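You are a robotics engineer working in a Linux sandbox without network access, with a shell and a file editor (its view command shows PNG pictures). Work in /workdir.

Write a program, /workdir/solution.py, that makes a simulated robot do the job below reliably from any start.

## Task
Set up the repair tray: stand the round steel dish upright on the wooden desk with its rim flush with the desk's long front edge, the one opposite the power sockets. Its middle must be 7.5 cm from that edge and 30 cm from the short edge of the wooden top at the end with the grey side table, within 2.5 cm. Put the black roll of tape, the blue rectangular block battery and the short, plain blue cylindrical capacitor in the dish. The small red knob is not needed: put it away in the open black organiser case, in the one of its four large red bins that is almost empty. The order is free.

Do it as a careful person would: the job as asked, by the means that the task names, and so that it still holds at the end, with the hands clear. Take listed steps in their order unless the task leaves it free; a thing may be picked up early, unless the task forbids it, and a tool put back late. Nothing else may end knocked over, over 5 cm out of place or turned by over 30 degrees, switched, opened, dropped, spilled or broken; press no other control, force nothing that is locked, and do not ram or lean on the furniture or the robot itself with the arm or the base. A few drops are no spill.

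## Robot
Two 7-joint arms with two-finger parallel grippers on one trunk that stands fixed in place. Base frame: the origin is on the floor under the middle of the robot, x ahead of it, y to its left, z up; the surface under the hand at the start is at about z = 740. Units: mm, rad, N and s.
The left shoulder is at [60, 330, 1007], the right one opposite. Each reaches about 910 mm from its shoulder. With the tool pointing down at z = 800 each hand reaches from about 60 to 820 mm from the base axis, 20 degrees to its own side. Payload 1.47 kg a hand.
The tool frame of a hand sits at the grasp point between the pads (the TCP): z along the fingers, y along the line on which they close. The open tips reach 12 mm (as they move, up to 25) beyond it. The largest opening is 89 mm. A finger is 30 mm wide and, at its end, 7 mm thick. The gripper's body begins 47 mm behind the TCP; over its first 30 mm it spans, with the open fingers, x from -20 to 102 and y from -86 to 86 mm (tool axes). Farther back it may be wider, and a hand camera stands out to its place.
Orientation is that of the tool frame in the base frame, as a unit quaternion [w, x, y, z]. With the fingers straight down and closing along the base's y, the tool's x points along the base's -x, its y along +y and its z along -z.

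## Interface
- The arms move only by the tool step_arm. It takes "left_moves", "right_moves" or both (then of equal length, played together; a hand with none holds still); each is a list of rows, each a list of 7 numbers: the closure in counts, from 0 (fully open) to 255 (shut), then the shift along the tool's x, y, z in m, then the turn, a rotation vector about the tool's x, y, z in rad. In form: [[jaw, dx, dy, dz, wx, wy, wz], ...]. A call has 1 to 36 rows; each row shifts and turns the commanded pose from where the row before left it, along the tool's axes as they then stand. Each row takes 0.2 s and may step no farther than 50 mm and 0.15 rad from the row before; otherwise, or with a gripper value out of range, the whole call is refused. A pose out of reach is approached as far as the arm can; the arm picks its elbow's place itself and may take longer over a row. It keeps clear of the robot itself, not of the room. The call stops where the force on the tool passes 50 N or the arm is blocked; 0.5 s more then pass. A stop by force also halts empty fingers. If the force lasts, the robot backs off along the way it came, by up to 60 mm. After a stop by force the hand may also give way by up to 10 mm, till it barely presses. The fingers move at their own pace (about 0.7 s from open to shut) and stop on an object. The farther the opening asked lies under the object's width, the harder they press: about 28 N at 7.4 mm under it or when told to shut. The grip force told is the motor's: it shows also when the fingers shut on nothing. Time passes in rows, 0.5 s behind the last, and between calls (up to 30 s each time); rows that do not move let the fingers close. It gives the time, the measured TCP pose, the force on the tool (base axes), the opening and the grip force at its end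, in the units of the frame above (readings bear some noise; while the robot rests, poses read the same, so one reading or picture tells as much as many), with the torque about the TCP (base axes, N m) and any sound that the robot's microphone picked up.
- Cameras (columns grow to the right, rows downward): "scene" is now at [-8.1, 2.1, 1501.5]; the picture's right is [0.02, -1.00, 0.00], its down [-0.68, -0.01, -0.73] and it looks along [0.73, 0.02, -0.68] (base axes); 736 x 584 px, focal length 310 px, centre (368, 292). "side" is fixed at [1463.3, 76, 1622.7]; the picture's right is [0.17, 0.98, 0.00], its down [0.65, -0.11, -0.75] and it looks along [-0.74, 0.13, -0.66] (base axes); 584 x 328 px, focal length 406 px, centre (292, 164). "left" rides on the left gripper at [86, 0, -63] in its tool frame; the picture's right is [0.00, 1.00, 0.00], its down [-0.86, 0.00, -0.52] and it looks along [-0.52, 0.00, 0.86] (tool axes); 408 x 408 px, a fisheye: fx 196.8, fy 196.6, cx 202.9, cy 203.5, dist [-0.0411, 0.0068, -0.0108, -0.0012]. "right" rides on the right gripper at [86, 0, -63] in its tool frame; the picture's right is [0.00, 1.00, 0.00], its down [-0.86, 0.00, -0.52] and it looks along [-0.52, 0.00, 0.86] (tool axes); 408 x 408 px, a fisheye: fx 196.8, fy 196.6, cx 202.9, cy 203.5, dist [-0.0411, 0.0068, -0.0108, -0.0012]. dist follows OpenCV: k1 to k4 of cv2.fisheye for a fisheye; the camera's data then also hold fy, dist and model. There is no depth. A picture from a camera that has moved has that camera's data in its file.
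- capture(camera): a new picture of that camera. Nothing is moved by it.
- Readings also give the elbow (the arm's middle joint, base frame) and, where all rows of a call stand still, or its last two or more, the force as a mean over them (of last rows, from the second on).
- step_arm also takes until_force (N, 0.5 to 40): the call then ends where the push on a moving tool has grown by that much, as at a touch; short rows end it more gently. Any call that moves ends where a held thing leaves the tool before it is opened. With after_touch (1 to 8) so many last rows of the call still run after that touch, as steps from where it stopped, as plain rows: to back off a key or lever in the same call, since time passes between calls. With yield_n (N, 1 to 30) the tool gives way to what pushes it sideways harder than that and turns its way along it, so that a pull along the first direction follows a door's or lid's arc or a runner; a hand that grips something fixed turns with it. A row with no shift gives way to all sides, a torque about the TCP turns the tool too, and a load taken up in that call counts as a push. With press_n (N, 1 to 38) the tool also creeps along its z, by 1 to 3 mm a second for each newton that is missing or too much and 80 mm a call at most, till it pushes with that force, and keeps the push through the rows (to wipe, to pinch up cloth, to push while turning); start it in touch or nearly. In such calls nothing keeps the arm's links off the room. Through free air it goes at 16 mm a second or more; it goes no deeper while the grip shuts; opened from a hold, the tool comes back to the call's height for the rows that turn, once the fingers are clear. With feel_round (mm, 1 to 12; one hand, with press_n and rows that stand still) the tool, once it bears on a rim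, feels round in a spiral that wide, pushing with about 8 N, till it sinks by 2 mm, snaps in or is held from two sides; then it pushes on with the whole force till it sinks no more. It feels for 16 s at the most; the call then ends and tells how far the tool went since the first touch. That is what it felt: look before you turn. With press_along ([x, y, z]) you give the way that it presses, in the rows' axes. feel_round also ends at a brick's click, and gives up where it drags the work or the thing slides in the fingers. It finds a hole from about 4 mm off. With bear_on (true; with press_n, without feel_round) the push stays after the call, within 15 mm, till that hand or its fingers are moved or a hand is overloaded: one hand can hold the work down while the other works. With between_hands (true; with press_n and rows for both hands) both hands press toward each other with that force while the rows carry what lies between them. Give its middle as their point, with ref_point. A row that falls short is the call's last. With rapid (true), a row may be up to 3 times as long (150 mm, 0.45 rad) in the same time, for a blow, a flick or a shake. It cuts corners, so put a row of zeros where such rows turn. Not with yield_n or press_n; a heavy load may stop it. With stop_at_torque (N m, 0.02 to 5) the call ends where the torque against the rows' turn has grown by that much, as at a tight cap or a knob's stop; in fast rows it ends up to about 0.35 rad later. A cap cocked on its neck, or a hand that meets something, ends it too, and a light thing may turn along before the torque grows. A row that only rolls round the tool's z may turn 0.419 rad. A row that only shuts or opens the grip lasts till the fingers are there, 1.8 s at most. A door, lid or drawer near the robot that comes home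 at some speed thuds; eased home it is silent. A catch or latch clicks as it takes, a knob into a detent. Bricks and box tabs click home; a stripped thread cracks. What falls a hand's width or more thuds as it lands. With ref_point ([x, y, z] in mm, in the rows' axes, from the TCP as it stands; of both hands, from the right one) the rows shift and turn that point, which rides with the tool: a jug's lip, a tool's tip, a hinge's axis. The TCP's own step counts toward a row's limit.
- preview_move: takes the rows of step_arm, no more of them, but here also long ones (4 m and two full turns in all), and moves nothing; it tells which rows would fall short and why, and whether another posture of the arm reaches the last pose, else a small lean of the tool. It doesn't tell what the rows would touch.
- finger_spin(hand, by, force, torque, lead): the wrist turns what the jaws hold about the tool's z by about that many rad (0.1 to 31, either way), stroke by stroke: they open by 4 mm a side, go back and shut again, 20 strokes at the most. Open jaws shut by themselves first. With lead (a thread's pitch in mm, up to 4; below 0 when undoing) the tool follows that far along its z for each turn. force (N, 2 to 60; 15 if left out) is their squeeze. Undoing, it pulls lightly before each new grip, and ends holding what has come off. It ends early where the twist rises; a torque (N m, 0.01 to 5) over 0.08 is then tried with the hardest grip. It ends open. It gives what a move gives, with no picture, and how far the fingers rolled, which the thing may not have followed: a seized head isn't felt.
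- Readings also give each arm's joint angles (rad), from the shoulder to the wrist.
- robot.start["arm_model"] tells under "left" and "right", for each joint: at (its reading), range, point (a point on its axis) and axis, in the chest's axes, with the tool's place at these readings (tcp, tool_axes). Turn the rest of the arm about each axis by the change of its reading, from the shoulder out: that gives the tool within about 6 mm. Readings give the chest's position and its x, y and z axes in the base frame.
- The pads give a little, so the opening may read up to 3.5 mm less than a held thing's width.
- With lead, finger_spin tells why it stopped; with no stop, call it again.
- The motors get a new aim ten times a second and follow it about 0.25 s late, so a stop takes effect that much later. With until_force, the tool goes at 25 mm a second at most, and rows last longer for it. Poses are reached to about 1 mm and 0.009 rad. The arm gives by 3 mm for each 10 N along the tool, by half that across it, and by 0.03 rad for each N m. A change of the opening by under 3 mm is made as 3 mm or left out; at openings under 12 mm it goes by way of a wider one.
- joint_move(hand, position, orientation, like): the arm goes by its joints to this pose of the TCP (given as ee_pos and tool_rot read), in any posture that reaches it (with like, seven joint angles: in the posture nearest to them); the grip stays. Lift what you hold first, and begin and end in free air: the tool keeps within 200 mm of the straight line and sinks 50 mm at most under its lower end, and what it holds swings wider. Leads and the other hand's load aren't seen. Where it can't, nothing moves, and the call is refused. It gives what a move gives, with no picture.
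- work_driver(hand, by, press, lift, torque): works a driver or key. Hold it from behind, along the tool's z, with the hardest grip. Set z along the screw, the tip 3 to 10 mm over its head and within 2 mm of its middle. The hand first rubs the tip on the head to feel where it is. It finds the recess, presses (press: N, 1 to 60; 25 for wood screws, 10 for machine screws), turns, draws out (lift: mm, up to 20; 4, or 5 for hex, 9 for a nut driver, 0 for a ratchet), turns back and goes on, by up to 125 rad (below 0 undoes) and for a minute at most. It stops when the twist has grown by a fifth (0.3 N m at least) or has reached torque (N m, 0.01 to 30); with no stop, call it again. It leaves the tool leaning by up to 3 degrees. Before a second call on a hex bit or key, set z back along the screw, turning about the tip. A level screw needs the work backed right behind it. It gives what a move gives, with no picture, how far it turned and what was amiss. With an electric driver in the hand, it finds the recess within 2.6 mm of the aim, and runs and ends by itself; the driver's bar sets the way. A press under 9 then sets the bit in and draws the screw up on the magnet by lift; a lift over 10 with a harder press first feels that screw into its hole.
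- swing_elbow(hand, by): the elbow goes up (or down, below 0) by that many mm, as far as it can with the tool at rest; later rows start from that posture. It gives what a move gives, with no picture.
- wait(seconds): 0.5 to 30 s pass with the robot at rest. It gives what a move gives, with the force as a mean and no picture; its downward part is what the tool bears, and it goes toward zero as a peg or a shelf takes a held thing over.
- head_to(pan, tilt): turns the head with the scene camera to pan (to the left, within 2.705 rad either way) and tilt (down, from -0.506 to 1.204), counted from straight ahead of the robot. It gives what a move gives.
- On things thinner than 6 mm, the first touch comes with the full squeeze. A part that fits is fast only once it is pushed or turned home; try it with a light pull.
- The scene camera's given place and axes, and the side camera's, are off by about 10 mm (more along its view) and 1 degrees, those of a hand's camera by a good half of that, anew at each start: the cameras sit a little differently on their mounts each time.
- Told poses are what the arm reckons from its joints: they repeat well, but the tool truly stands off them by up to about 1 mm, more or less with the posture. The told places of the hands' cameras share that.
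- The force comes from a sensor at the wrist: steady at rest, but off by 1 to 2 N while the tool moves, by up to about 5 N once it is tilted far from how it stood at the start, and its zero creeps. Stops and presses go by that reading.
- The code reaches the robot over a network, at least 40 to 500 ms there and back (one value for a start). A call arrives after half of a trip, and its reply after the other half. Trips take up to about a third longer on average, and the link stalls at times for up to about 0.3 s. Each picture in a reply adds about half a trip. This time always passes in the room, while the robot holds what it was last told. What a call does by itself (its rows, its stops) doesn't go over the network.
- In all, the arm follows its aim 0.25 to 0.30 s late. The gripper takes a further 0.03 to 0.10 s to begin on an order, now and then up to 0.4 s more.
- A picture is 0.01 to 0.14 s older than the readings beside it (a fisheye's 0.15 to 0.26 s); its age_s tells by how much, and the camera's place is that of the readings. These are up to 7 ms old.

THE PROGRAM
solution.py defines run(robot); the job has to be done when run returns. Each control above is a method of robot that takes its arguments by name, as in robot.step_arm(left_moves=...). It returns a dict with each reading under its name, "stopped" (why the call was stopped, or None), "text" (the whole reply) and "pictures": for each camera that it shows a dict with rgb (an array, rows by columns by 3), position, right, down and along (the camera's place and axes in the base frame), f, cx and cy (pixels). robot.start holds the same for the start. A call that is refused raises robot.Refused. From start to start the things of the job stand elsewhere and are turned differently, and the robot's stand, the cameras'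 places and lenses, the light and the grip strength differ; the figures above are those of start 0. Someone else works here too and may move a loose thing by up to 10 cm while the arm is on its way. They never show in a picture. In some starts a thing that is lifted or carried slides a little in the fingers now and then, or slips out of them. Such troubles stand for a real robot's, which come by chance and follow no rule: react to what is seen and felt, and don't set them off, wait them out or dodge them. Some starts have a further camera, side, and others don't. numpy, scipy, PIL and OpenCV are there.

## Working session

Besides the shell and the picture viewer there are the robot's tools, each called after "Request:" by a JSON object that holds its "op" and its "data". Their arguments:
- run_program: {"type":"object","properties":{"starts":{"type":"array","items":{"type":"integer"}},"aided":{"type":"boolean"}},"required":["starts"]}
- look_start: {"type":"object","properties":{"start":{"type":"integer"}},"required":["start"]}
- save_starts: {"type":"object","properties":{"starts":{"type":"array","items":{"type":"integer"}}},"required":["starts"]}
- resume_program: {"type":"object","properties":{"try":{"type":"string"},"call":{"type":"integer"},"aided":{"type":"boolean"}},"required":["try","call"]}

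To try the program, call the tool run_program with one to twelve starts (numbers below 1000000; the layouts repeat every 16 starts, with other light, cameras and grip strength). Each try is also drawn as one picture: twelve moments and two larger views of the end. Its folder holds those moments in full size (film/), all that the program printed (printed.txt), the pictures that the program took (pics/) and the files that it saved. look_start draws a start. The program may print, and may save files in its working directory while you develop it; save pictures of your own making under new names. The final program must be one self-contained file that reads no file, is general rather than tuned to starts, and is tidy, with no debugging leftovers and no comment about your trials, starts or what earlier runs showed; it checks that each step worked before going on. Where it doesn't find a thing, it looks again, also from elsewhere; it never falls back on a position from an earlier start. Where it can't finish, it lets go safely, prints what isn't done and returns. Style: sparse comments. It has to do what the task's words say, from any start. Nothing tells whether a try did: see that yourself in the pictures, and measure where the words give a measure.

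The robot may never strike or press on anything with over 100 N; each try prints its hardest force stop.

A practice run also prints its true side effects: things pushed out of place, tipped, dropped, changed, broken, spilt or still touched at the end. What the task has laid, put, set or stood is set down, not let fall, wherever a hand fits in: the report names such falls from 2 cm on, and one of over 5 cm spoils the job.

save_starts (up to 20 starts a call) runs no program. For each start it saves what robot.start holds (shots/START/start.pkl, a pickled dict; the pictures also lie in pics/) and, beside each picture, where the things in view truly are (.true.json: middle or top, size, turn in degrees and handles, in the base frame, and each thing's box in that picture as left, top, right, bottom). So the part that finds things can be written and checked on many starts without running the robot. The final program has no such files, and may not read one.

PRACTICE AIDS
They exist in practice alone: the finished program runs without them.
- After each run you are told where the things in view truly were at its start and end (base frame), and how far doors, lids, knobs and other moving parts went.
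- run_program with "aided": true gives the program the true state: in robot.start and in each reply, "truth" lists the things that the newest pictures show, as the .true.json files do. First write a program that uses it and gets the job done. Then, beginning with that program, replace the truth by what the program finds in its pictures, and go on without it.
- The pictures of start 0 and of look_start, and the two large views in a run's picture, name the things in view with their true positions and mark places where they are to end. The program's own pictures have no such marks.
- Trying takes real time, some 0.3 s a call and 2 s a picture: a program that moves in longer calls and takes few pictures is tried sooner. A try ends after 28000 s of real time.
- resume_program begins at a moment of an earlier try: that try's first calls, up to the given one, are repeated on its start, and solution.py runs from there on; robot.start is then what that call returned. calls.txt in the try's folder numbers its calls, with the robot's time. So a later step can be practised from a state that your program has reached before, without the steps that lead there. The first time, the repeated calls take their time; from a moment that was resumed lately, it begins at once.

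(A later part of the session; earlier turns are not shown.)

```bash
cd /workdir && cat src/c_arm.py && cat src/d_job.py && cat src/z_dev.py
```

```text
# ---------------------------------------------------------------- arms

FULL_OPENING = 88.8
CAMERA_OUT, CAMERA_BACK = 86.0, 63.0


class Trouble(Exception):
    """A step did not work out."""


def tip_length(opening):
    """How far the fingertips reach beyond the TCP."""
    return np.interp(opening, [0, 16, 30, 47, 68, 89], [24.5, 25.1, 24.9, 23.2, 19.1, 12.3])


def pose(xy, z, yaw, lean=(0, 0)):
    """A tool pointing down, its x axis (the camera's side) along `yaw`, then leant by a level rotation vector."""
    return np.array([*xy, z, yaw, *lean], float)


def frame_of(p):
    return Rotation.from_rotvec([p[4], p[5], 0]) * Rotation.from_euler("xz", [PI, p[3]])


def hand_boxes(width, opening, tip):
    """The room that the hand takes between two openings: rows of middle (x, y), half size (x, y), rounding, bottom."""
    boxes = [[41, 0, 61, 86, 0, tip + 58]]
    for thickness, half_width, rise in ((7, 15, 0), (12, 15, 17), (20, 17, 38), (36, 17, 52)):
        inner, outer = width / 2, opening / 2 + thickness
        boxes += [[0, side * (inner + outer) / 2, half_width, (outer - inner) / 2, 0, tip + rise] for side in (-1, 1)]
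    return np.array(boxes, float)


def clearance(boxes, xy, yaw, obstacles):
    """The least distance from the boxes, at this place and turn, to the obstacles' top points."""
    near = obstacles[np.linalg.norm(obstacles[:, :2] - xy, axis=1) < 140]
    if len(near) == 0:
        return 50.0
    local = (near[:, :2] - xy) @ turn2(yaw)
    outside = abs(local[:, None] - boxes[:, :2]) - boxes[:, 2:4]
    across = np.linalg.norm(np.maximum(outside, 0), axis=2) + np.minimum(outside.max(2), 0) - boxes[:, 4]
    above = boxes[:, 5] - near[:, 2:]
    return min(50.0, np.where(above > 0, np.hypot(np.maximum(across, 0), above), across).min())


class Arm:
    def __init__(self, robot, readings, name):
        self.robot, self.readings, self.name = robot, readings, name
        self.side = 1 if name == "left" else -1
        self.shoulder = np.add(readings["chest position"], readings["arm_model"][name]["point"][0])
        self.jaw = 0
        self.fix = np.zeros(6)

    def call(self, control, **arguments):
        try:
            reply = getattr(self.robot, control)(**arguments)
        except self.robot.Refused as refusal:
            raise Trouble(f"{control} was refused: {refusal}") from None
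        self.readings.update(reply)
        return reply

    @property
    def opening(self):
        return self.readings[f"{self.name}_opening"]

    def bearing(self, xy):
        """The yaw at which the wrist's last joint is in the middle of its range."""
        return np.arctan2(xy[1] - self.shoulder[1], xy[0] - self.shoulder[0])

    def here(self):
        position = self.readings[f"{self.name}_ee_pos"]
        frame = Rotation.from_quat(np.roll(self.readings[f"{self.name}_tool_rot"], -1))
        lean = np.cross([0, 0, -1], frame.apply([0, 0, 1]))
        lean /= np.sinc(np.arcsin(min(1.0, np.linalg.norm(lean))) / PI)
        x_axis = (Rotation.from_rotvec(-lean) * frame).apply([1, 0, 0])
        expected = self.bearing(position) + self.side * self.readings[f"{self.name}_joint angles"][6]
        yaw = expected + (np.arctan2(x_axis[1], x_axis[0]) - expected + PI) % (2 * PI) - PI
        return pose(position[:2], position[2], yaw, lean[:2])

    def spare_reach(self, p):
        """How far within its comfortable reach a pose lies, in mm."""
        wrist = p[:3] - frame_of(p).apply([0, 0, 247]) - self.shoulder
        out = np.hypot(*wrist[:2])
        return min(648 - np.hypot(out - 76, wrist[2]), out - 200, 100 * (2.4 - abs(p[3] - self.bearing(p))))

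    def try_move(self, *goals, step=40.0, guard=None):
        """Goes through the poses in straight lines. Returns why it was stopped, or None."""
        last, rows = self.here(), []
        for goal in goals:
            start, change = last, goal - last
            turning = abs(change[3]) + np.linalg.norm(change[4:])
            count = int(np.ceil(max(np.linalg.norm(change[:3]) / step, turning / 0.14, 1)))
            for k in range(1, count + 1):
                p, back = start + change * k / count, frame_of(last).inv()
                row = [self.jaw, *back.apply(p[:3] - last[:3]) / 1000, *(back * frame_of(p)).as_rotvec()]
                rows.append([float(value) for value in row])
                last = p
        options = {"until_force": guard} if guard else {}
        for first in range(0, len(rows), 36):
            stopped = self.call("step_arm", **{f"{self.name}_moves": rows[first:first + 36]}, **options)["stopped"]
            if stopped:
                return stopped
        return None

    def move(self, *goals, step=40.0, guard=None):
        stopped = self.try_move(*goals, step=step, guard=guard)
        for retry in (True, False):
            miss = self.here() - goals[-1]
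            if stopped or (np.linalg.norm(miss[:3]) < 4 and np.linalg.norm(miss[3:]) < 0.04):
                break
            stopped = self.try_move(goals[-1], step=step, guard=guard) if retry else "out of reach"
        if stopped:
            raise Trouble(f"{self.name} arm: {stopped}")

    def travel(self, goal, height):
        """Goes to a pose with the empty hand, crossing no lower than `height`."""
        start = self.here()
        goals = [pose(p[:2], height, p[3], p[4:]) for p in (start, goal) if p[2] < height - 2]
        self.move(*goals, goal)

    def set_opening(self, opening):
        """Takes effect with the next move."""
        self.jaw = int(np.clip(round((FULL_OPENING - opening) / 0.348), 0, 255))

    def work_fingers(self, opening):
        self.set_opening(opening)
        self.call("step_arm", **{f"{self.name}_moves": [[self.jaw, 0, 0, 0, 0, 0, 0]] * 3})

    def look(self, held=None):
        """A picture from the hand's camera, with the fingers and the held thing masked."""
        self.call("wait", seconds=0.5)
        view = View(self.call("capture", camera=self.name)["pictures"][self.name], self.fix)
        here, half, tip = self.here(), self.opening / 2, tip_length(self.opening)
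        fingers = [np.array([[x, side * (half + y), tip - z] for x in (-18, 18) for y, z in profile])
                   for profile in (((-2, -2), (9, -2), (15, 17), (15, 45), (-2, 45)), ((-2, 36), (21, 36), (45, 62), (-2, 62)))
                   for side in (-1, 1)]
        solids = [frame_of(here).apply(corners) + here[:3] for corners in fingers]
        view.hide(view.outline(solids + (held.solids() if held else [])))
        return view


# ---------------------------------------------------------------- the job

GOAL = np.array([75.0, 300.0])
CONTENTS = ("tape", "capacitor", "battery")
WORK_AREA = np.array([[-60.0, -60.0], [440.0, 680.0]])
CASE_AREA = np.array([[150.0, -480.0], [750.0, 0.0]])
WALL_SLOPE = 0.29
CROSSING = 115.0


@dataclass
class Grasp:
    arm: Arm
    thing: Thing
    yaw: float
    width: float
    opening: float
    rise: float
    room: float

    def pose_over(self, xy, bottom, yaw):
        """The hand's pose when the thing's bottom is at this height."""
        return pose(xy, bottom + self.rise + tip_length(self.width), yaw)

    def thing_at(self, p):
        """The thing as it is held with the hand at this pose."""
        bottom = p[2] - self.rise - tip_length(self.width)
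        return replace(self.thing, xy=p[:2], yaw=self.thing.yaw + p[3] - self.yaw, base=bottom)

    def boxes(self, bottom):
        """The room for the thing and for the hand that lets go of it."""
        shape = self.thing.shape
        half = shape.half if abs(np.cos(self.yaw - self.thing.yaw)) > 0.7 else shape.half[::-1]
        body = [0, 0, 0, 0, half[0], bottom] if shape.round else [0, 0, *half, 0, bottom]
        return np.vstack([body, hand_boxes(self.width, self.width + 8, bottom + self.rise)])


class Job:
    def __init__(self, robot):
        readings = dict(robot.start)
        self.first_pictures = robot.start["pictures"]
        self.left, self.right = Arm(robot, readings, "left"), Arm(robot, readings, "right")
        self.arm = None
        self.desk = None
        self.bin = None
        self.things = {}
        self.clutter = np.zeros((0, 3))
        self.held = None
        self.knob_stowed = False
        self.failures = Counter()

    # ------------------------------------------------------------ getting about

    def park(self, arm):
        xy = arm.shoulder[:2] + [290, arm.side * 220]
        arm.travel(pose(xy, 1000, arm.bearing(xy) - arm.side * 0.6), 900)

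    def use(self, arm):
        """One arm works at a time; the other waits at its side."""
        if self.arm is not arm:
            self.park(self.right if arm is self.left else self.left)
            self.arm = arm
        return arm

    def camera_pose(self, xy, height, yaw):
        return pose(xy - CAMERA_OUT * heading(yaw), self.desk.z + height - CAMERA_BACK, yaw)

    def look_from(self, xy, height, yaws=(0, 0.8, -0.8, 1.6, -1.6), arms=None):
        """A view with a hand's camera over this spot, by the arm in use if it reaches."""
        for arm in arms or sorted((self.left, self.right), key=lambda a: a is not self.arm):
            for yaw in yaws:
                goal = self.camera_pose(xy, height, self.desk.angle + yaw)
                if arm.spare_reach(goal) > 0:
                    self.use(arm).set_opening(FULL_OPENING)
                    arm.travel(goal, self.desk.z + CROSSING)
                    return arm.look()
        return None

    # ------------------------------------------------------------ getting to know the place

    def get_bearings(self):
        views = [View(picture) for picture in self.first_pictures.values()]
        self.desk = find_desk(views, 740.0, 2) or self.search_desk()
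        views = self.calibration_views(self.left, 100)
        self.feel_desk(views)
        views = self.calibrate_camera(self.left, views, 100)
        views += self.calibrate_camera(self.right, self.calibration_views(self.right, 0), 0)
        desk = find_desk(views, self.desk.z, 2)
        if desk is None or np.linalg.norm(desk.corner - self.desk.corner) > 80:
            raise Trouble("the desk's edges are not clear")
        self.desk = desk

    def search_desk(self):
        for arm in (self.left, self.right):
            self.park(arm)
        views = []
        for pan in (0.0, 0.5, -0.5):
            self.left.call("head_to", pan=pan, tilt=0.95)
            views.append(View(self.left.call("capture", camera="scene")["pictures"]["scene"]))
        desk = find_desk(views, 740.0, 2)
        if desk is None:
            raise Trouble("the desk was not found")
        return desk

    def calibration_views(self, arm, along, height=200):
        stations = ((130, 70, -PI / 2), (260, 70, 0), (220, 230, 0), (130, 270, PI / 2))
        views = [self.look_from(self.desk.place((u, v + along)), height, [yaw], [arm])
                 for u, v, yaw in stations[::-arm.side]]
        return [view for view in views if view]

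    def calibrate_camera(self, arm, views, along):
        for _ in range(2):
            fix = calibrate(views, *self.bounds(WORK_AREA), self.desk.z)
            if fix is not None:
                arm.fix = fix
                return views
            views = views + self.calibration_views(arm, along + 30, 175)
        raise Trouble(f"the {arm.name} camera could not be calibrated")

    def feel_desk(self, views):
        """Takes the desk's height from a light touch on bare wood."""
        places = self.desk.place(grid((0, 0), (330, 700), 4))
        votes = [(view.sample(view.wood, p) > 0.5, view.sees(p)) for p in [at_height(places, self.desk.z)] for view in views]
        wood, seen = np.sum(votes, 0)
        room = ndimage.distance_transform_edt(np.pad((wood == seen) & (seen > 0), 1))[1:-1, 1:-1] * 4
        arm, xy = self.arm, places.reshape(-1, 2)[np.argmax(np.minimum(room, 70) - np.linalg.norm(places - self.arm.here()[:2], axis=2) / 50)]
        arm.set_opening(16)
        level = self.desk.z + tip_length(16)
        above, below = (pose(xy, level + dz, arm.bearing(xy)) for dz in (40, -30))
        arm.travel(above, self.desk.z + CROSSING)
        if not arm.try_move(below, step=3, guard=3):
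            raise Trouble("the desk's top was not felt")
        self.desk.z = arm.here()[2] - tip_length(arm.opening)

    def bounds(self, area):
        """The base-frame box around an area of the desk's frame."""
        corners = self.desk.place([[u, v] for u in area[:, 0] for v in area[:, 1]])
        return corners.min(0), corners.max(0)

    def detect(self, view, around=None):
        low, high = self.bounds(WORK_AREA) if around is None else (around - 170, around + 170)
        return find_things(view, self.desk, low, high, self.things.get("dish"))

    def in_dish(self, name):
        return name in self.things and self.things[name].base > self.desk.z + 1

    def survey(self):
        """Finds all things anew, looking from further places for those that are missing."""
        wanted = {"dish", *CONTENTS} | (set() if self.knob_stowed else {"knob"})
        wanted -= {name for name in wanted if self.failures["find " + name] >= 3}
        self.things = {}
        stations = ((250, 170, 290), (170, 60, 210), (170, 330, 210), (400, 120, 210), (170, 560, 210), (400, 400, 230))
        inspected = False
        for k, (u, v, height) in enumerate(stations):
            view = self.look_from(self.desk.place((u, v)), height)
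            if view is None:
                continue
            for name, thing in self.detect(view).items():
                if name not in self.things or thing.quality > self.things[name].quality + 0.1:
                    self.things[name] = thing
            if k == 0:
                self.note_clutter(view)
            if "dish" in self.things and not inspected and not self.sure_of(wanted, on_desk=True):
                inspected = self.inspect_dish()
            if self.sure_of(wanted):
                break
        self.failures.update("find " + name for name in wanted - set(self.things))
        if "knob" in self.things:
            self.knob_stowed = False

    def sure_of(self, names, on_desk=False):
        return all(name in self.things and self.things[name].quality > 0.6 and not (on_desk and self.in_dish(name))
                   for name in names)

    def note_clutter(self, view):
        """Whatever else lies on the desk, as low obstacles."""
        known = view.outline([solid for thing in self.things.values() for solid in thing.solids()])
        other = view.valid & shrunk(~known, 4) & ((view.wood < 0.4) | (blur(view.light, 5) - view.light > 0.45))
        places = self.desk.place(grid((10, 10), WORK_AREA[1], 3))
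        self.clutter = at_height(places[view.sample(other, at_height(places, self.desk.z)) > 0.5], self.desk.z + 10)

    def inspect_dish(self):
        """Looks straight down into the dish and notes where it and its contents are."""
        for height, shift in ((200, 20), (170, 35)):
< truncated lines 329-454 >
...free = np.linalg.norm(spots[:, None] - obstacles[:, :2], axis=2).min(1)
        to_come = [name for name in CONTENTS if name != grasp.thing.name and not self.in_dish(name)]
        now, best = arm.here()[3], None
        for xy, own in zip(spots, free):
            if own < min(grasp.thing.shape.half):
                continue
            left_over = np.minimum(free, np.linalg.norm(spots - xy, axis=1) - max(grasp.thing.shape.half)).max()
            for yaw in arm.bearing(xy) + np.arange(-8, 9) * PI / 12:
                room = clearance(boxes, xy, yaw, obstacles)
                merit = (min(room, 6) + 0.25 * left_over if to_come else min(room, 12)) - 0.5 * abs(yaw - now)
                if (best is None or merit > best[0]) and arm.spare_reach(grasp.pose_over(xy, floor + 55, yaw)) > 0:
                    best = merit, room, xy, yaw
        if best is None or best[1] < -2:
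            raise Trouble(f"there is no room in the dish for the {grasp.thing.name}")
        return best[2:]

    def see_dish(self, view):
        """Updates the dish and its contents from a close look; returns how far it is from where it was thought."""
        old = self.things["dish"].xy
        dish = find_dish(view, self.desk, old - 130, old + 130)
        if dish is None:
            raise Trouble("the dish is not where it was")
        for name, thing in self.things.items():
            if self.in_dish(name):
                thing.xy = thing.xy + dish.xy - old
        self.things["dish"] = dish
        return dish.xy - old

    def put_in_dish(self, arm, name):
        grasp = self.pick(arm, name)
        for _ in range(4):
            xy, yaw = self.plan_in_dish(grasp)
            self.carry((xy, yaw))
            shift = self.see_dish(self.look_holding())
            if np.linalg.norm(shift) < 6:
                return self.set_down(xy + shift, self.desk.z + DISH_FLOOR, yaw)
        raise Trouble("the dish gives no steady sighting")

    def free_spot(self, grasp, near, arms):
        """A bare spot of the desk, away from the dish's goal, that these arms reach."""
        obstacles = self.obstacles()
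        spots = self.desk.place(grid((50, 50), (300, 560), 15).reshape(-1, 2))
        room = np.linalg.norm(spots[:, None] - obstacles[:, :2], axis=2).min(1, initial=200)
        room = np.minimum(room, np.linalg.norm(spots - self.desk.place(GOAL), axis=1) - DISH_RADIUS)
        reach = [min(arm.spare_reach(grasp.pose_over(xy, self.desk.z + 60, arm.bearing(xy))) for arm in arms) for xy in spots]
        merit = np.minimum(room, grasp.width / 2 + 45) + np.minimum(reach, 30) - np.linalg.norm(spots - near, axis=1) / 20
        return spots[merit.argmax()]

    def put_on_desk(self, arms):
        grasp = self.held
        xy = self.free_spot(grasp, grasp.arm.here()[:2], arms)
        yaw = grasp.arm.bearing(xy) + np.clip(grasp.arm.here()[3] - grasp.arm.bearing(xy), -1.8, 1.8)
        self.carry((xy, yaw))
        self.set_down(xy, self.desk.z, yaw)

    # ------------------------------------------------------------ the knob

    def locate_bin(self):
        for u, v, yaws in ((340, -130, (2.3, 2.0, 1.6)), (430, -200, (0, 0.5)), (260, -240, (2.3, -2.3, 1.6))):
            view = self.look_from(self.desk.place((u, v)), 260, yaws, [self.right])
            self.bin = view and find_bin(view, self.desk, *CASE_AREA)
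            if self.bin:
                return
        raise Trouble("the almost empty bin was not found")

    def knob_spot(self):
        """In the bin's near half, which the wires of the next bin leave free."""
        middle, angle, _ = self.bin
        return middle - 10 * heading(angle), angle

    def stow_knob(self):
        if self.bin is None:
            self.locate_bin()
        self.pick(self.right, "knob")
        xy, yaw = self.knob_spot()
        u, v = self.desk.local(xy)
        self.carry((self.desk.place((u, 45)), yaw), (xy - 45 * heading(yaw + PI / 2) * 0, yaw))
        seen = find_bin(self.look_holding(), self.desk, np.array([u, v]) - 170, np.array([u, v]) + 170)
        self.set_down(xy, self.desk.z + BIN_FLOOR, yaw)
        del self.things["knob"]
        self.look_from(xy + 25 * heading(yaw), 180, arms=[self.right])
        self.knob_stowed = True

    # ------------------------------------------------------------ the dish

    def rim_pose(self, arm, centre, angle, turn):
        """The hand pinching the dish's sloping wall, in the direction `angle` from its middle."""
        out = heading(angle)
        yaw = angle + turn
        yaw -= 2 * PI * np.round((yaw - arm.bearing(centre)) / (2 * PI))
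        return pose(centre + 72.3 * out, self.desk.z + 42.5, yaw, WALL_SLOPE * np.array([-out[1], out[0]]))

    def plan_rim_grip(self, arm, keep=None):
        dish, goal = self.things["dish"], self.desk.place(GOAL)
        contents = [name for name in self.things if self.in_dish(name)]
        around, everything = self.obstacles("dish", *contents), self.obstacles("dish")
        boxes, best = hand_boxes(0, 30, self.desk.z + 14), None
        for angle in np.arange(24) * PI / 12:
            for turn in (-PI / 2, PI / 2):
                start, end = (self.rim_pose(arm, centre, angle, turn) for centre in (dish.xy, goal))
                end[3] = start[3]
                room = min(clearance(boxes, dish.xy + 68 * heading(angle), start[3], everything),
                           clearance(boxes, goal + 68 * heading(angle), start[3], around))
                reach = min(arm.spare_reach(start), arm.spare_reach(end))
                merit = min(room, 15) + min(reach, 120) / 20 + 4 * ((angle, turn) == keep)
                if reach > 10 and room > 0 and (best is None or merit > best[0]):
                    best = merit, angle, turn
        if best is None:
            raise Trouble("there is no room to grip the dish")
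        return best[1:]

    def in_the_way(self):
        """The things on the desk that the dish would meet on its way to the goal."""
        way = np.linspace(self.things["dish"].xy, self.desk.place(GOAL), 20)
        return [name for name, thing in self.things.items() if name != "dish" and not self.in_dish(name)
                and np.linalg.norm(way - thing.xy, axis=1).min() < DISH_RADIUS + max(thing.shape.half) + 12]

    def move_dish(self):
        arm, grip = self.use(self.left), None
        arm.set_opening(30)
        for _ in range(4):
            grip = self.plan_rim_grip(arm, grip)
            hold = self.rim_pose(arm, self.things["dish"].xy, *grip)
            back = np.r_[frame_of(hold).apply([0, 0, -1]), 0, 0, 0]
            arm.travel(hold + 55 * back, self.desk.z + CROSSING)
            if np.linalg.norm(self.see_dish(arm.look())) < 6:
                break
        else:
            raise Trouble("the dish gives no steady sighting")
        if self.in_the_way():
            raise Trouble("something is in the dish's way")
        hold = self.rim_pose(arm, self.things["dish"].xy, *grip)
        arm.move(hold + 40 * back)
        arm.move(hold, step=5, guard=3)
        arm.work_fingers(0)
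        if not 1.5 < arm.opening < 12:
            raise Trouble(f"the fingers missed the dish (opening {arm.opening} mm)")
        lift = np.array([0, 0, 14, 0, 0, 0])
        rest = hold + np.r_[self.desk.place(GOAL) - self.things["dish"].xy, 0, 0, 0, 0]
        arm.move(hold + lift, step=7)
        arm.look()
        arm.move(rest + lift, step=15)
        arm.look()
        arm.try_move(rest, step=3, guard=6)
        arm.work_fingers(26)
        arm.move(rest + 55 * back, step=15)

    # ------------------------------------------------------------ the whole

    def dish_offset(self):
        return np.linalg.norm(self.things["dish"].xy - self.desk.place(GOAL)) if "dish" in self.things else np.inf

    def undone(self):
        names = [name for name in CONTENTS if not self.in_dish(name)]
        return ["knob"] * (not self.knob_stowed) + ["dish"] * int(self.dish_offset() > 8) + names

    def next_step(self):
        """The most promising step now, as (name, action), or None."""
        steps = []
        for rank, name in enumerate(self.undone()):
            if name not in self.things or self.failures[name] >= 6:
                continue
            merit = -rank - 2.5 * self.failures[name]
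            if name == "dish":
                steps += [] if self.in_the_way() else [(merit, name, self.move_dish)]
            elif name == "knob" or "dish" in self.things:
                steps += [(merit + more, name, action) for more, action in self.ways_to_move(name)]
        return max(steps, key=lambda step: step[0])[1:] if steps else None

    def ways_to_move(self, name):
        for arm, other in ((self.left, self.right), (self.right, self.left)):
            grasp = self.plan_grasp(arm, self.things[name])
            if grasp is None:
                continue
            merit = min(grasp.room - 6, 0) + 0.1 * (arm is self.left)
            if name == "knob":
                arrives, action = arm is self.right, self.stow_knob
            else:
                xy = self.things["dish"].xy
                arrives = arm.spare_reach(grasp.pose_over(xy, self.desk.z + 70, arm.bearing(xy))) > 30
                action = partial(self.put_in_dish, arm, name)
                if "dish" in self.undone() and name in self.in_the_way():
                    merit += 0.5
            yield (merit, action) if arrives else (merit - 20, partial(self.pass_on, arm, other, name))

    def pass_on(self, arm, other, name):
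        """Moves a thing to where the other arm can take it."""
        self.pick(arm, name)
        self.put_on_desk([arm, other])

    def let_go(self):
        """Sets down whatever is held and lifts the hand clear."""
        arm = self.arm
        if self.held and arm.opening >= 0.5 * self.held.width:
            try:
                self.put_on_desk([arm])
            except Trouble as trouble:
                print("Trouble:", trouble)
        if self.held and arm.opening >= 0.5 * self.held.width:
            here = arm.here()
            arm.try_move(self.held.pose_over(here[:2], self.desk.z, here[3]), step=4, guard=3)
        self.held = None
        if arm.jaw == 255:
            arm.work_fingers(min(arm.opening + 16, FULL_OPENING))
        here = arm.here()
        arm.try_move(pose(here[:2], max(here[2], self.desk.z + CROSSING), here[3], here[4:]), step=15)

    def work(self):
        self.get_bearings()
        for _ in range(24):
            name = "look"
            try:
                self.survey()
                step = self.next_step()
                if step is None:
                    if all(name in self.things or self.failures["find " + name] >= 3 for name in self.undone()):
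                        return
                    continue
                name, action = step
                action()
            except Trouble as trouble:
                print("Trouble:", trouble)
                self.failures[name] += 1
                self.let_go()


def run(robot):
    job = Job(robot)
    try:
        job.work()
    except Trouble as trouble:
        print("Stopped:", trouble)
    try:
        if job.arm:
            job.park(job.arm)
    except Trouble as trouble:
        print("Trouble:", trouble)
    undone = job.undone()
    print("Not done: " + ", ".join(undone) if undone else f"Done; the dish is {job.dish_offset():.0f} mm from its place.")


# DEV SHIM
import pickle as _pk, traceback as _tb
_N={'dish':'steel parts dish','tape':'insulating tape','battery':'block battery','capacitor':'large capacitor','knob':'spare knob'}
_S=dict(truth={},log=[],shots=[],n=0,job=None)
def _log(*a): _S['log'].append(' '.join(str(x) for x in a))
def _f(x): return ','.join('%.0f'%v for v in x)
def _err(t):
    if t is None: return 'None'
    g=_S['truth'].get(_N[t.name]);s=f"{t.name[:4]}{'' if t.shape is SHAPES[t.name][0] else '('+t.shape.label+')'}@{_f(t.xy)},{t.base:.0f} q{t.quality:.2f}"
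    if g is None: return s
    d=t.xy-g['centre'][:2];a=np.radians(g['yaw'])
    if t.name=='capacitor':
        a+=PI/2;d=d@turn2(a);d[0]=abs(d[0])-6
    return s+' e%.1f'%np.linalg.norm(d)+('' if t.shape.round else '/%.0fdeg'%((np.degrees(t.yaw-a)+90)%180-90))
_call=Arm.call
def _c(self,control,**k):
    r=_call(self,control,**k);_S['n']+=1;h=self.name
    ch=''
    for t in r.get('truth') or []:
        o=_S['truth'].get(t['name'])
        if t['name'] in _N.values() and o and (np.abs(np.subtract(o['centre'],t['centre'])).max()>1.5 or abs(o.get('tilt',0)-t.get('tilt',0))>2): ch+=f" [{t['name'].split()[-1]} {_f(t['centre'])} t{t.get('tilt')}]"
        _S['truth'][t['name']]=t
    if control=='capture':
        j=_S['job']
        _S['shots'].append(dict(n=_S['n'],hand=h,pic=r['pictures'][k['camera']],fix=self.fix.copy(),truth=r.get('truth'),readings={a:b for a,b in self.readings.items() if a not in('pictures','truth','text','arm_model')},
          desk=j.desk and (j.desk.corner.copy(),j.desk.angle,j.desk.z),held=j.held and j.held.thing.name,who=[f.name for f in _tb.extract_stack()[-7:-2]]))
        _log(f"  #{_S['n']} pic{ch}")
    elif control!='wait' or ch:
        p=self.here();_log(f"  #{_S['n']} {r['time_s']}s {h[0]} {_f(p[:3])} y{p[3]:.2f} o{self.opening} F{r[h+'_contact_force']} {(r['stopped'] or '')[:90]}{ch}"+(' SOUND '+str({a:b for a,b in r.items() if 'sound' in a or 'hear' in a or 'micro' in a}) if any('sound' in a or 'hear' in a or 'micro' in a for a in r) else ''))
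    return r
Arm.call=_c
def _wrap(owner,name,show,before=False):
    f=getattr(owner,name) if owner else globals()[name]
    def g(*a,**k):
        if before: _log('>',name,show(a))
        try: r=f(*a,**k)
        except Trouble as e: _log('!',name,e); raise
        if not before: _log(' ',name,show(r))
        return r
    setattr(owner,name,g) if owner else globals().__setitem__(name,g)
_wrap(None,'find_things',lambda r:' | '.join(_err(t) for t in r.values()))
_wrap(None,'calibrate',lambda r:r is not None and (np.round(r[:3],1),np.round(np.degrees(r[3:]),2)))
_wrap(None,'find_desk',lambda r:r and (np.round(r.corner,1),round(np.degrees(r.angle),2),round(r.z,1)))
_wrap(None,'find_bin',lambda r:r and (np.round(r[0],1),round(float(r[1]),2),round(float(r[2]),2)))
_wrap(Job,'see_dish',lambda r:(_f(r),_err(_S['job'].things['dish'])))
_wrap(Job,'plan_in_dish',lambda r:(_f(r[0]-_S['job'].things['dish'].xy),round(r[1],2)))
_wrap(Job,'pick',lambda g:f"{g.arm.name} {g.thing.name} w{g.width} o{g.opening} room{g.room:.1f}")
for _n in('survey','move_dish','stow_knob','put_in_dish','pass_on','let_go'): _wrap(Job,_n,lambda a:[x for x in a if isinstance(x,str)],True)
_init=Job.__init__
def _i(self,robot): _init(self,robot);_S['job']=self
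Job.__init__=_i
_run=run
def run(robot):
    _S.update(truth={t['name']:t for t in robot.start.get('truth') or []},log=[],shots=[],n=0)
    try: _run(robot)
    finally:
        open('log.txt','w').write('\n'.join(_S['log'])+'\n');_pk.dump(_S['shots'],open('shots.pkl','wb'))
```

```bash
cd /workdir && ls runs/005_start0 runs/005_start0/film && wc runs/005_start0/log.txt && cat runs/005_start0/printed.txt
```

```text
runs/005_start0:
calls.txt
film
film.png
log.txt
pics
printed.txt
shots.pkl
solution.py

runs/005_start0/film:
00_0s.png
01_25s.png
02_52s.png
03_75s.png
04_99s.png
05_128s.png
06_163s.png
07_206s.png
08_257s.png
09_323s.png
10_402s.png
11_475s.png
  314  2663 18067 runs/005_start0/log.txt
Trouble: the knob met something on its way down
Trouble: left arm: stopped in row 6 (left hand): the held thing left the tool; the commanded pose is now the measured one
Trouble: the fingers missed the capacitor (opening 0.0 mm)
Trouble: the knob met something on its way down
Trouble: the knob met something on its way down
Trouble: the knob met something on its way down
Trouble: the knob met something on its way down
Trouble: the knob met something on its way down
Not done: knob
```

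```bash
cd /workdir && sed -n 160,300p src/d_job.py
```

```text
            for name, thing in self.detect(view).items():
                if name not in self.things or thing.quality > self.things[name].quality + 0.1:
                    self.things[name] = thing
            if k == 0:
                self.note_clutter(view)
            if "dish" in self.things and not inspected and not self.sure_of(wanted, on_desk=True):
                inspected = self.inspect_dish()
            if self.sure_of(wanted):
                break
        self.failures.update("find " + name for name in wanted - set(self.things))
        if "knob" in self.things:
            self.knob_stowed = False

    def sure_of(self, names, on_desk=False):
        return all(name in self.things and self.things[name].quality > 0.6 and not (on_desk and self.in_dish(name))
                   for name in names)

    def note_clutter(self, view):
        """Whatever else lies on the desk, as low obstacles."""
        known = view.outline([solid for thing in self.things.values() for solid in thing.solids()])
        other = view.valid & shrunk(~known, 4) & ((view.wood < 0.4) | (blur(view.light, 5) - view.light > 0.45))
        places = self.desk.place(grid((10, 10), WORK_AREA[1], 3))
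        self.clutter = at_height(places[view.sample(other, at_height(places, self.desk.z)) > 0.5], self.desk.z + 10)

    def inspect_dish(self):
        """Looks straight down into the dish and notes where it and its contents are."""
        for height, shift in ((200, 20), (170, 35)):
            view = self.look_from(self.things["dish"].xy + shift * heading(self.desk.angle), height)
            found = self.detect(view, self.things["dish"].xy) if view else {}
            if "dish" in found:
                for name in [name for name in self.things if self.in_dish(name)]:
                    del self.things[name]
                self.things.update({name: thing for name, thing in found.items()
                                    if name not in self.things or name == "dish" or thing.base > self.desk.z + 1})
                return True
        return False

    def update_near(self, view, xy, but=None):
        """Notes what a close look shows; returns the names of the things seen."""
        found = {name: thing for name, thing in self.detect(view, xy).items() if name != but}
        for name, thing in found.items():
            old = self.things.get(name)
            if old is None or np.linalg.norm(thing.xy - xy) < 110 or np.linalg.norm(thing.xy - old.xy) > 15:
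                self.things[name] = thing
        return set(found)

    def obstacles(self, *but):
        return np.vstack([self.clutter] + [thing.points() for name, thing in self.things.items() if name not in but])

    # ------------------------------------------------------------ picking and placing

    def plan_grasp(self, arm, thing, keep=None):
        """The grasp with the most room around the fingers; `keep` is a yaw to stay near."""
        obstacles, shape = self.obstacles(thing.name), thing.shape
        rise = max(shape.height - 27, 5.0 if thing.name == "knob" else 2.5)
        bearing, best = arm.bearing(thing.xy), None
        keep = bearing if keep is None else keep
        for rank, (turn, width) in enumerate(shape.grips):
            yaws = keep + np.arange(-15, 16) * PI / 18 if shape.round else thing.yaw + turn + np.arange(-3, 4) * PI
            for yaw in yaws[abs(yaws - bearing) < 2.2]:
                for margin in (14, 10, 7):
                    opening = min(width + 2 * margin, FULL_OPENING)
                    room = clearance(hand_boxes(width, opening, thing.base + rise), thing.xy, yaw, obstacles)
                    grasp = Grasp(arm, thing, yaw, width, opening, rise, room)
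                    merit = min(room, 12) + 0.5 * margin - 3 * rank - 1.5 * abs(yaw - keep)
                    hover = grasp.pose_over(thing.xy, self.desk.z + 60, yaw)
                    if arm.spare_reach(hover) > 0 and (best is None or merit > best[0]):
                        best = merit, grasp

    def pick(self, arm, name):
        """Closes in on a thing, looking again after each step, and lifts it."""
        self.use(arm)
        grasp = None
        for _ in range(5):
            thing = self.things[name]
            grasp = self.plan_grasp(arm, thing, grasp and grasp.yaw)
            if grasp is None:
                raise Trouble(f"the {name} is out of reach")
            hover = pose(thing.xy, self.hover_height(thing), grasp.yaw)
            miss = arm.here() - hover
            if np.linalg.norm(miss[:3]) < 10 and abs(miss[3]) < 0.25:
                break
            arm.set_opening(FULL_OPENING)
            arm.travel(hover, hover[2] if np.linalg.norm(miss[:2]) < 30 else self.desk.z + CROSSING)
            if name not in self.update_near(arm.look(), thing.xy):
                view = self.look_from(thing.xy + 30 * heading(self.desk.angle), 200, arms=[arm])
                if view is None or name not in self.update_near(view, thing.xy):
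                    raise Trouble(f"the {name} is not where it was")
        else:
            raise Trouble(f"the {name} gives no steady sighting")
        if grasp.room < 0:
            raise Trouble(f"there is no room to grip the {name}")

        arm.set_opening(grasp.opening)
        arm.move(hover, hover, hover)
        arm.move(grasp.pose_over(thing.xy, thing.base, grasp.yaw), step=5, guard=4)
        arm.work_fingers(0)
        if abs(arm.opening + 1 - grasp.width) > 6:
            raise Trouble(f"the fingers missed the {name} (opening {arm.opening} mm)")
        self.held = grasp
        del self.things[name]
        return grasp

    def hover_height(self, thing):
        obstacles = self.obstacles()
        tops = obstacles[np.linalg.norm(obstacles[:, :2] - thing.xy, axis=1) < 85, 2]
        return max(tops.max(initial=0), self.desk.z + 35) + 37

    def carry(self, *stops):
        """Takes the held thing through (place, yaw) stops, low but clear of all that is on the way."""
        grasp, arm = self.held, self.held.arm
        obstacles, path = self.obstacles(), [arm.here()[[0, 1, 3]]]
        for xy, yaw in stops:
            count = int(max(np.linalg.norm(xy - path[-1][:2]) / 30, abs(yaw - path[-1][2]) / 0.135)) + 1
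            path += list(np.linspace(path[-1], [*xy, yaw], count + 1)[1:])
        bottoms = []
        for x, y, _ in path:
            near = np.linalg.norm(obstacles[:, :2] - (x, y), axis=1) < grasp.width / 2 + 55
            beside_desk = self.desk.local(np.array([x, y]))[1] < 35 and self.desk.local(np.array([x, y]))[0] > 280
            bottoms.append(max(obstacles[near, 2].max(initial=0), self.desk.z + (BIN_RIM if beside_desk else 15)) + 12)
        arm.move(*[grasp.pose_over(p[:2], bottom, p[2]) for p, bottom in zip(path, bottoms)], step=36)
        self.check_held()

    def check_held(self):
        if self.held.arm.opening < 0.5 * self.held.width:
            raise Trouble(f"the {self.held.thing.name} slipped out")

    def look_holding(self):
        arm = self.held.arm
        return arm.look(self.held.thing_at(arm.here()))

    def set_down(self, xy, bottom, yaw):
        """Lowers the held thing until it rests, lets go and lifts the hand clear."""
        grasp, arm = self.held, self.held.arm
        goal = grasp.pose_over(xy, bottom, yaw)
        arm.move(pose(xy, arm.here()[2], yaw))
        arm.try_move(goal, step=4, guard=2.5)
        self.check_held()
        if arm.here()[2] > goal[2] + 14:
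            raise Trouble(f"the {grasp.thing.name} met something on its way down")
```

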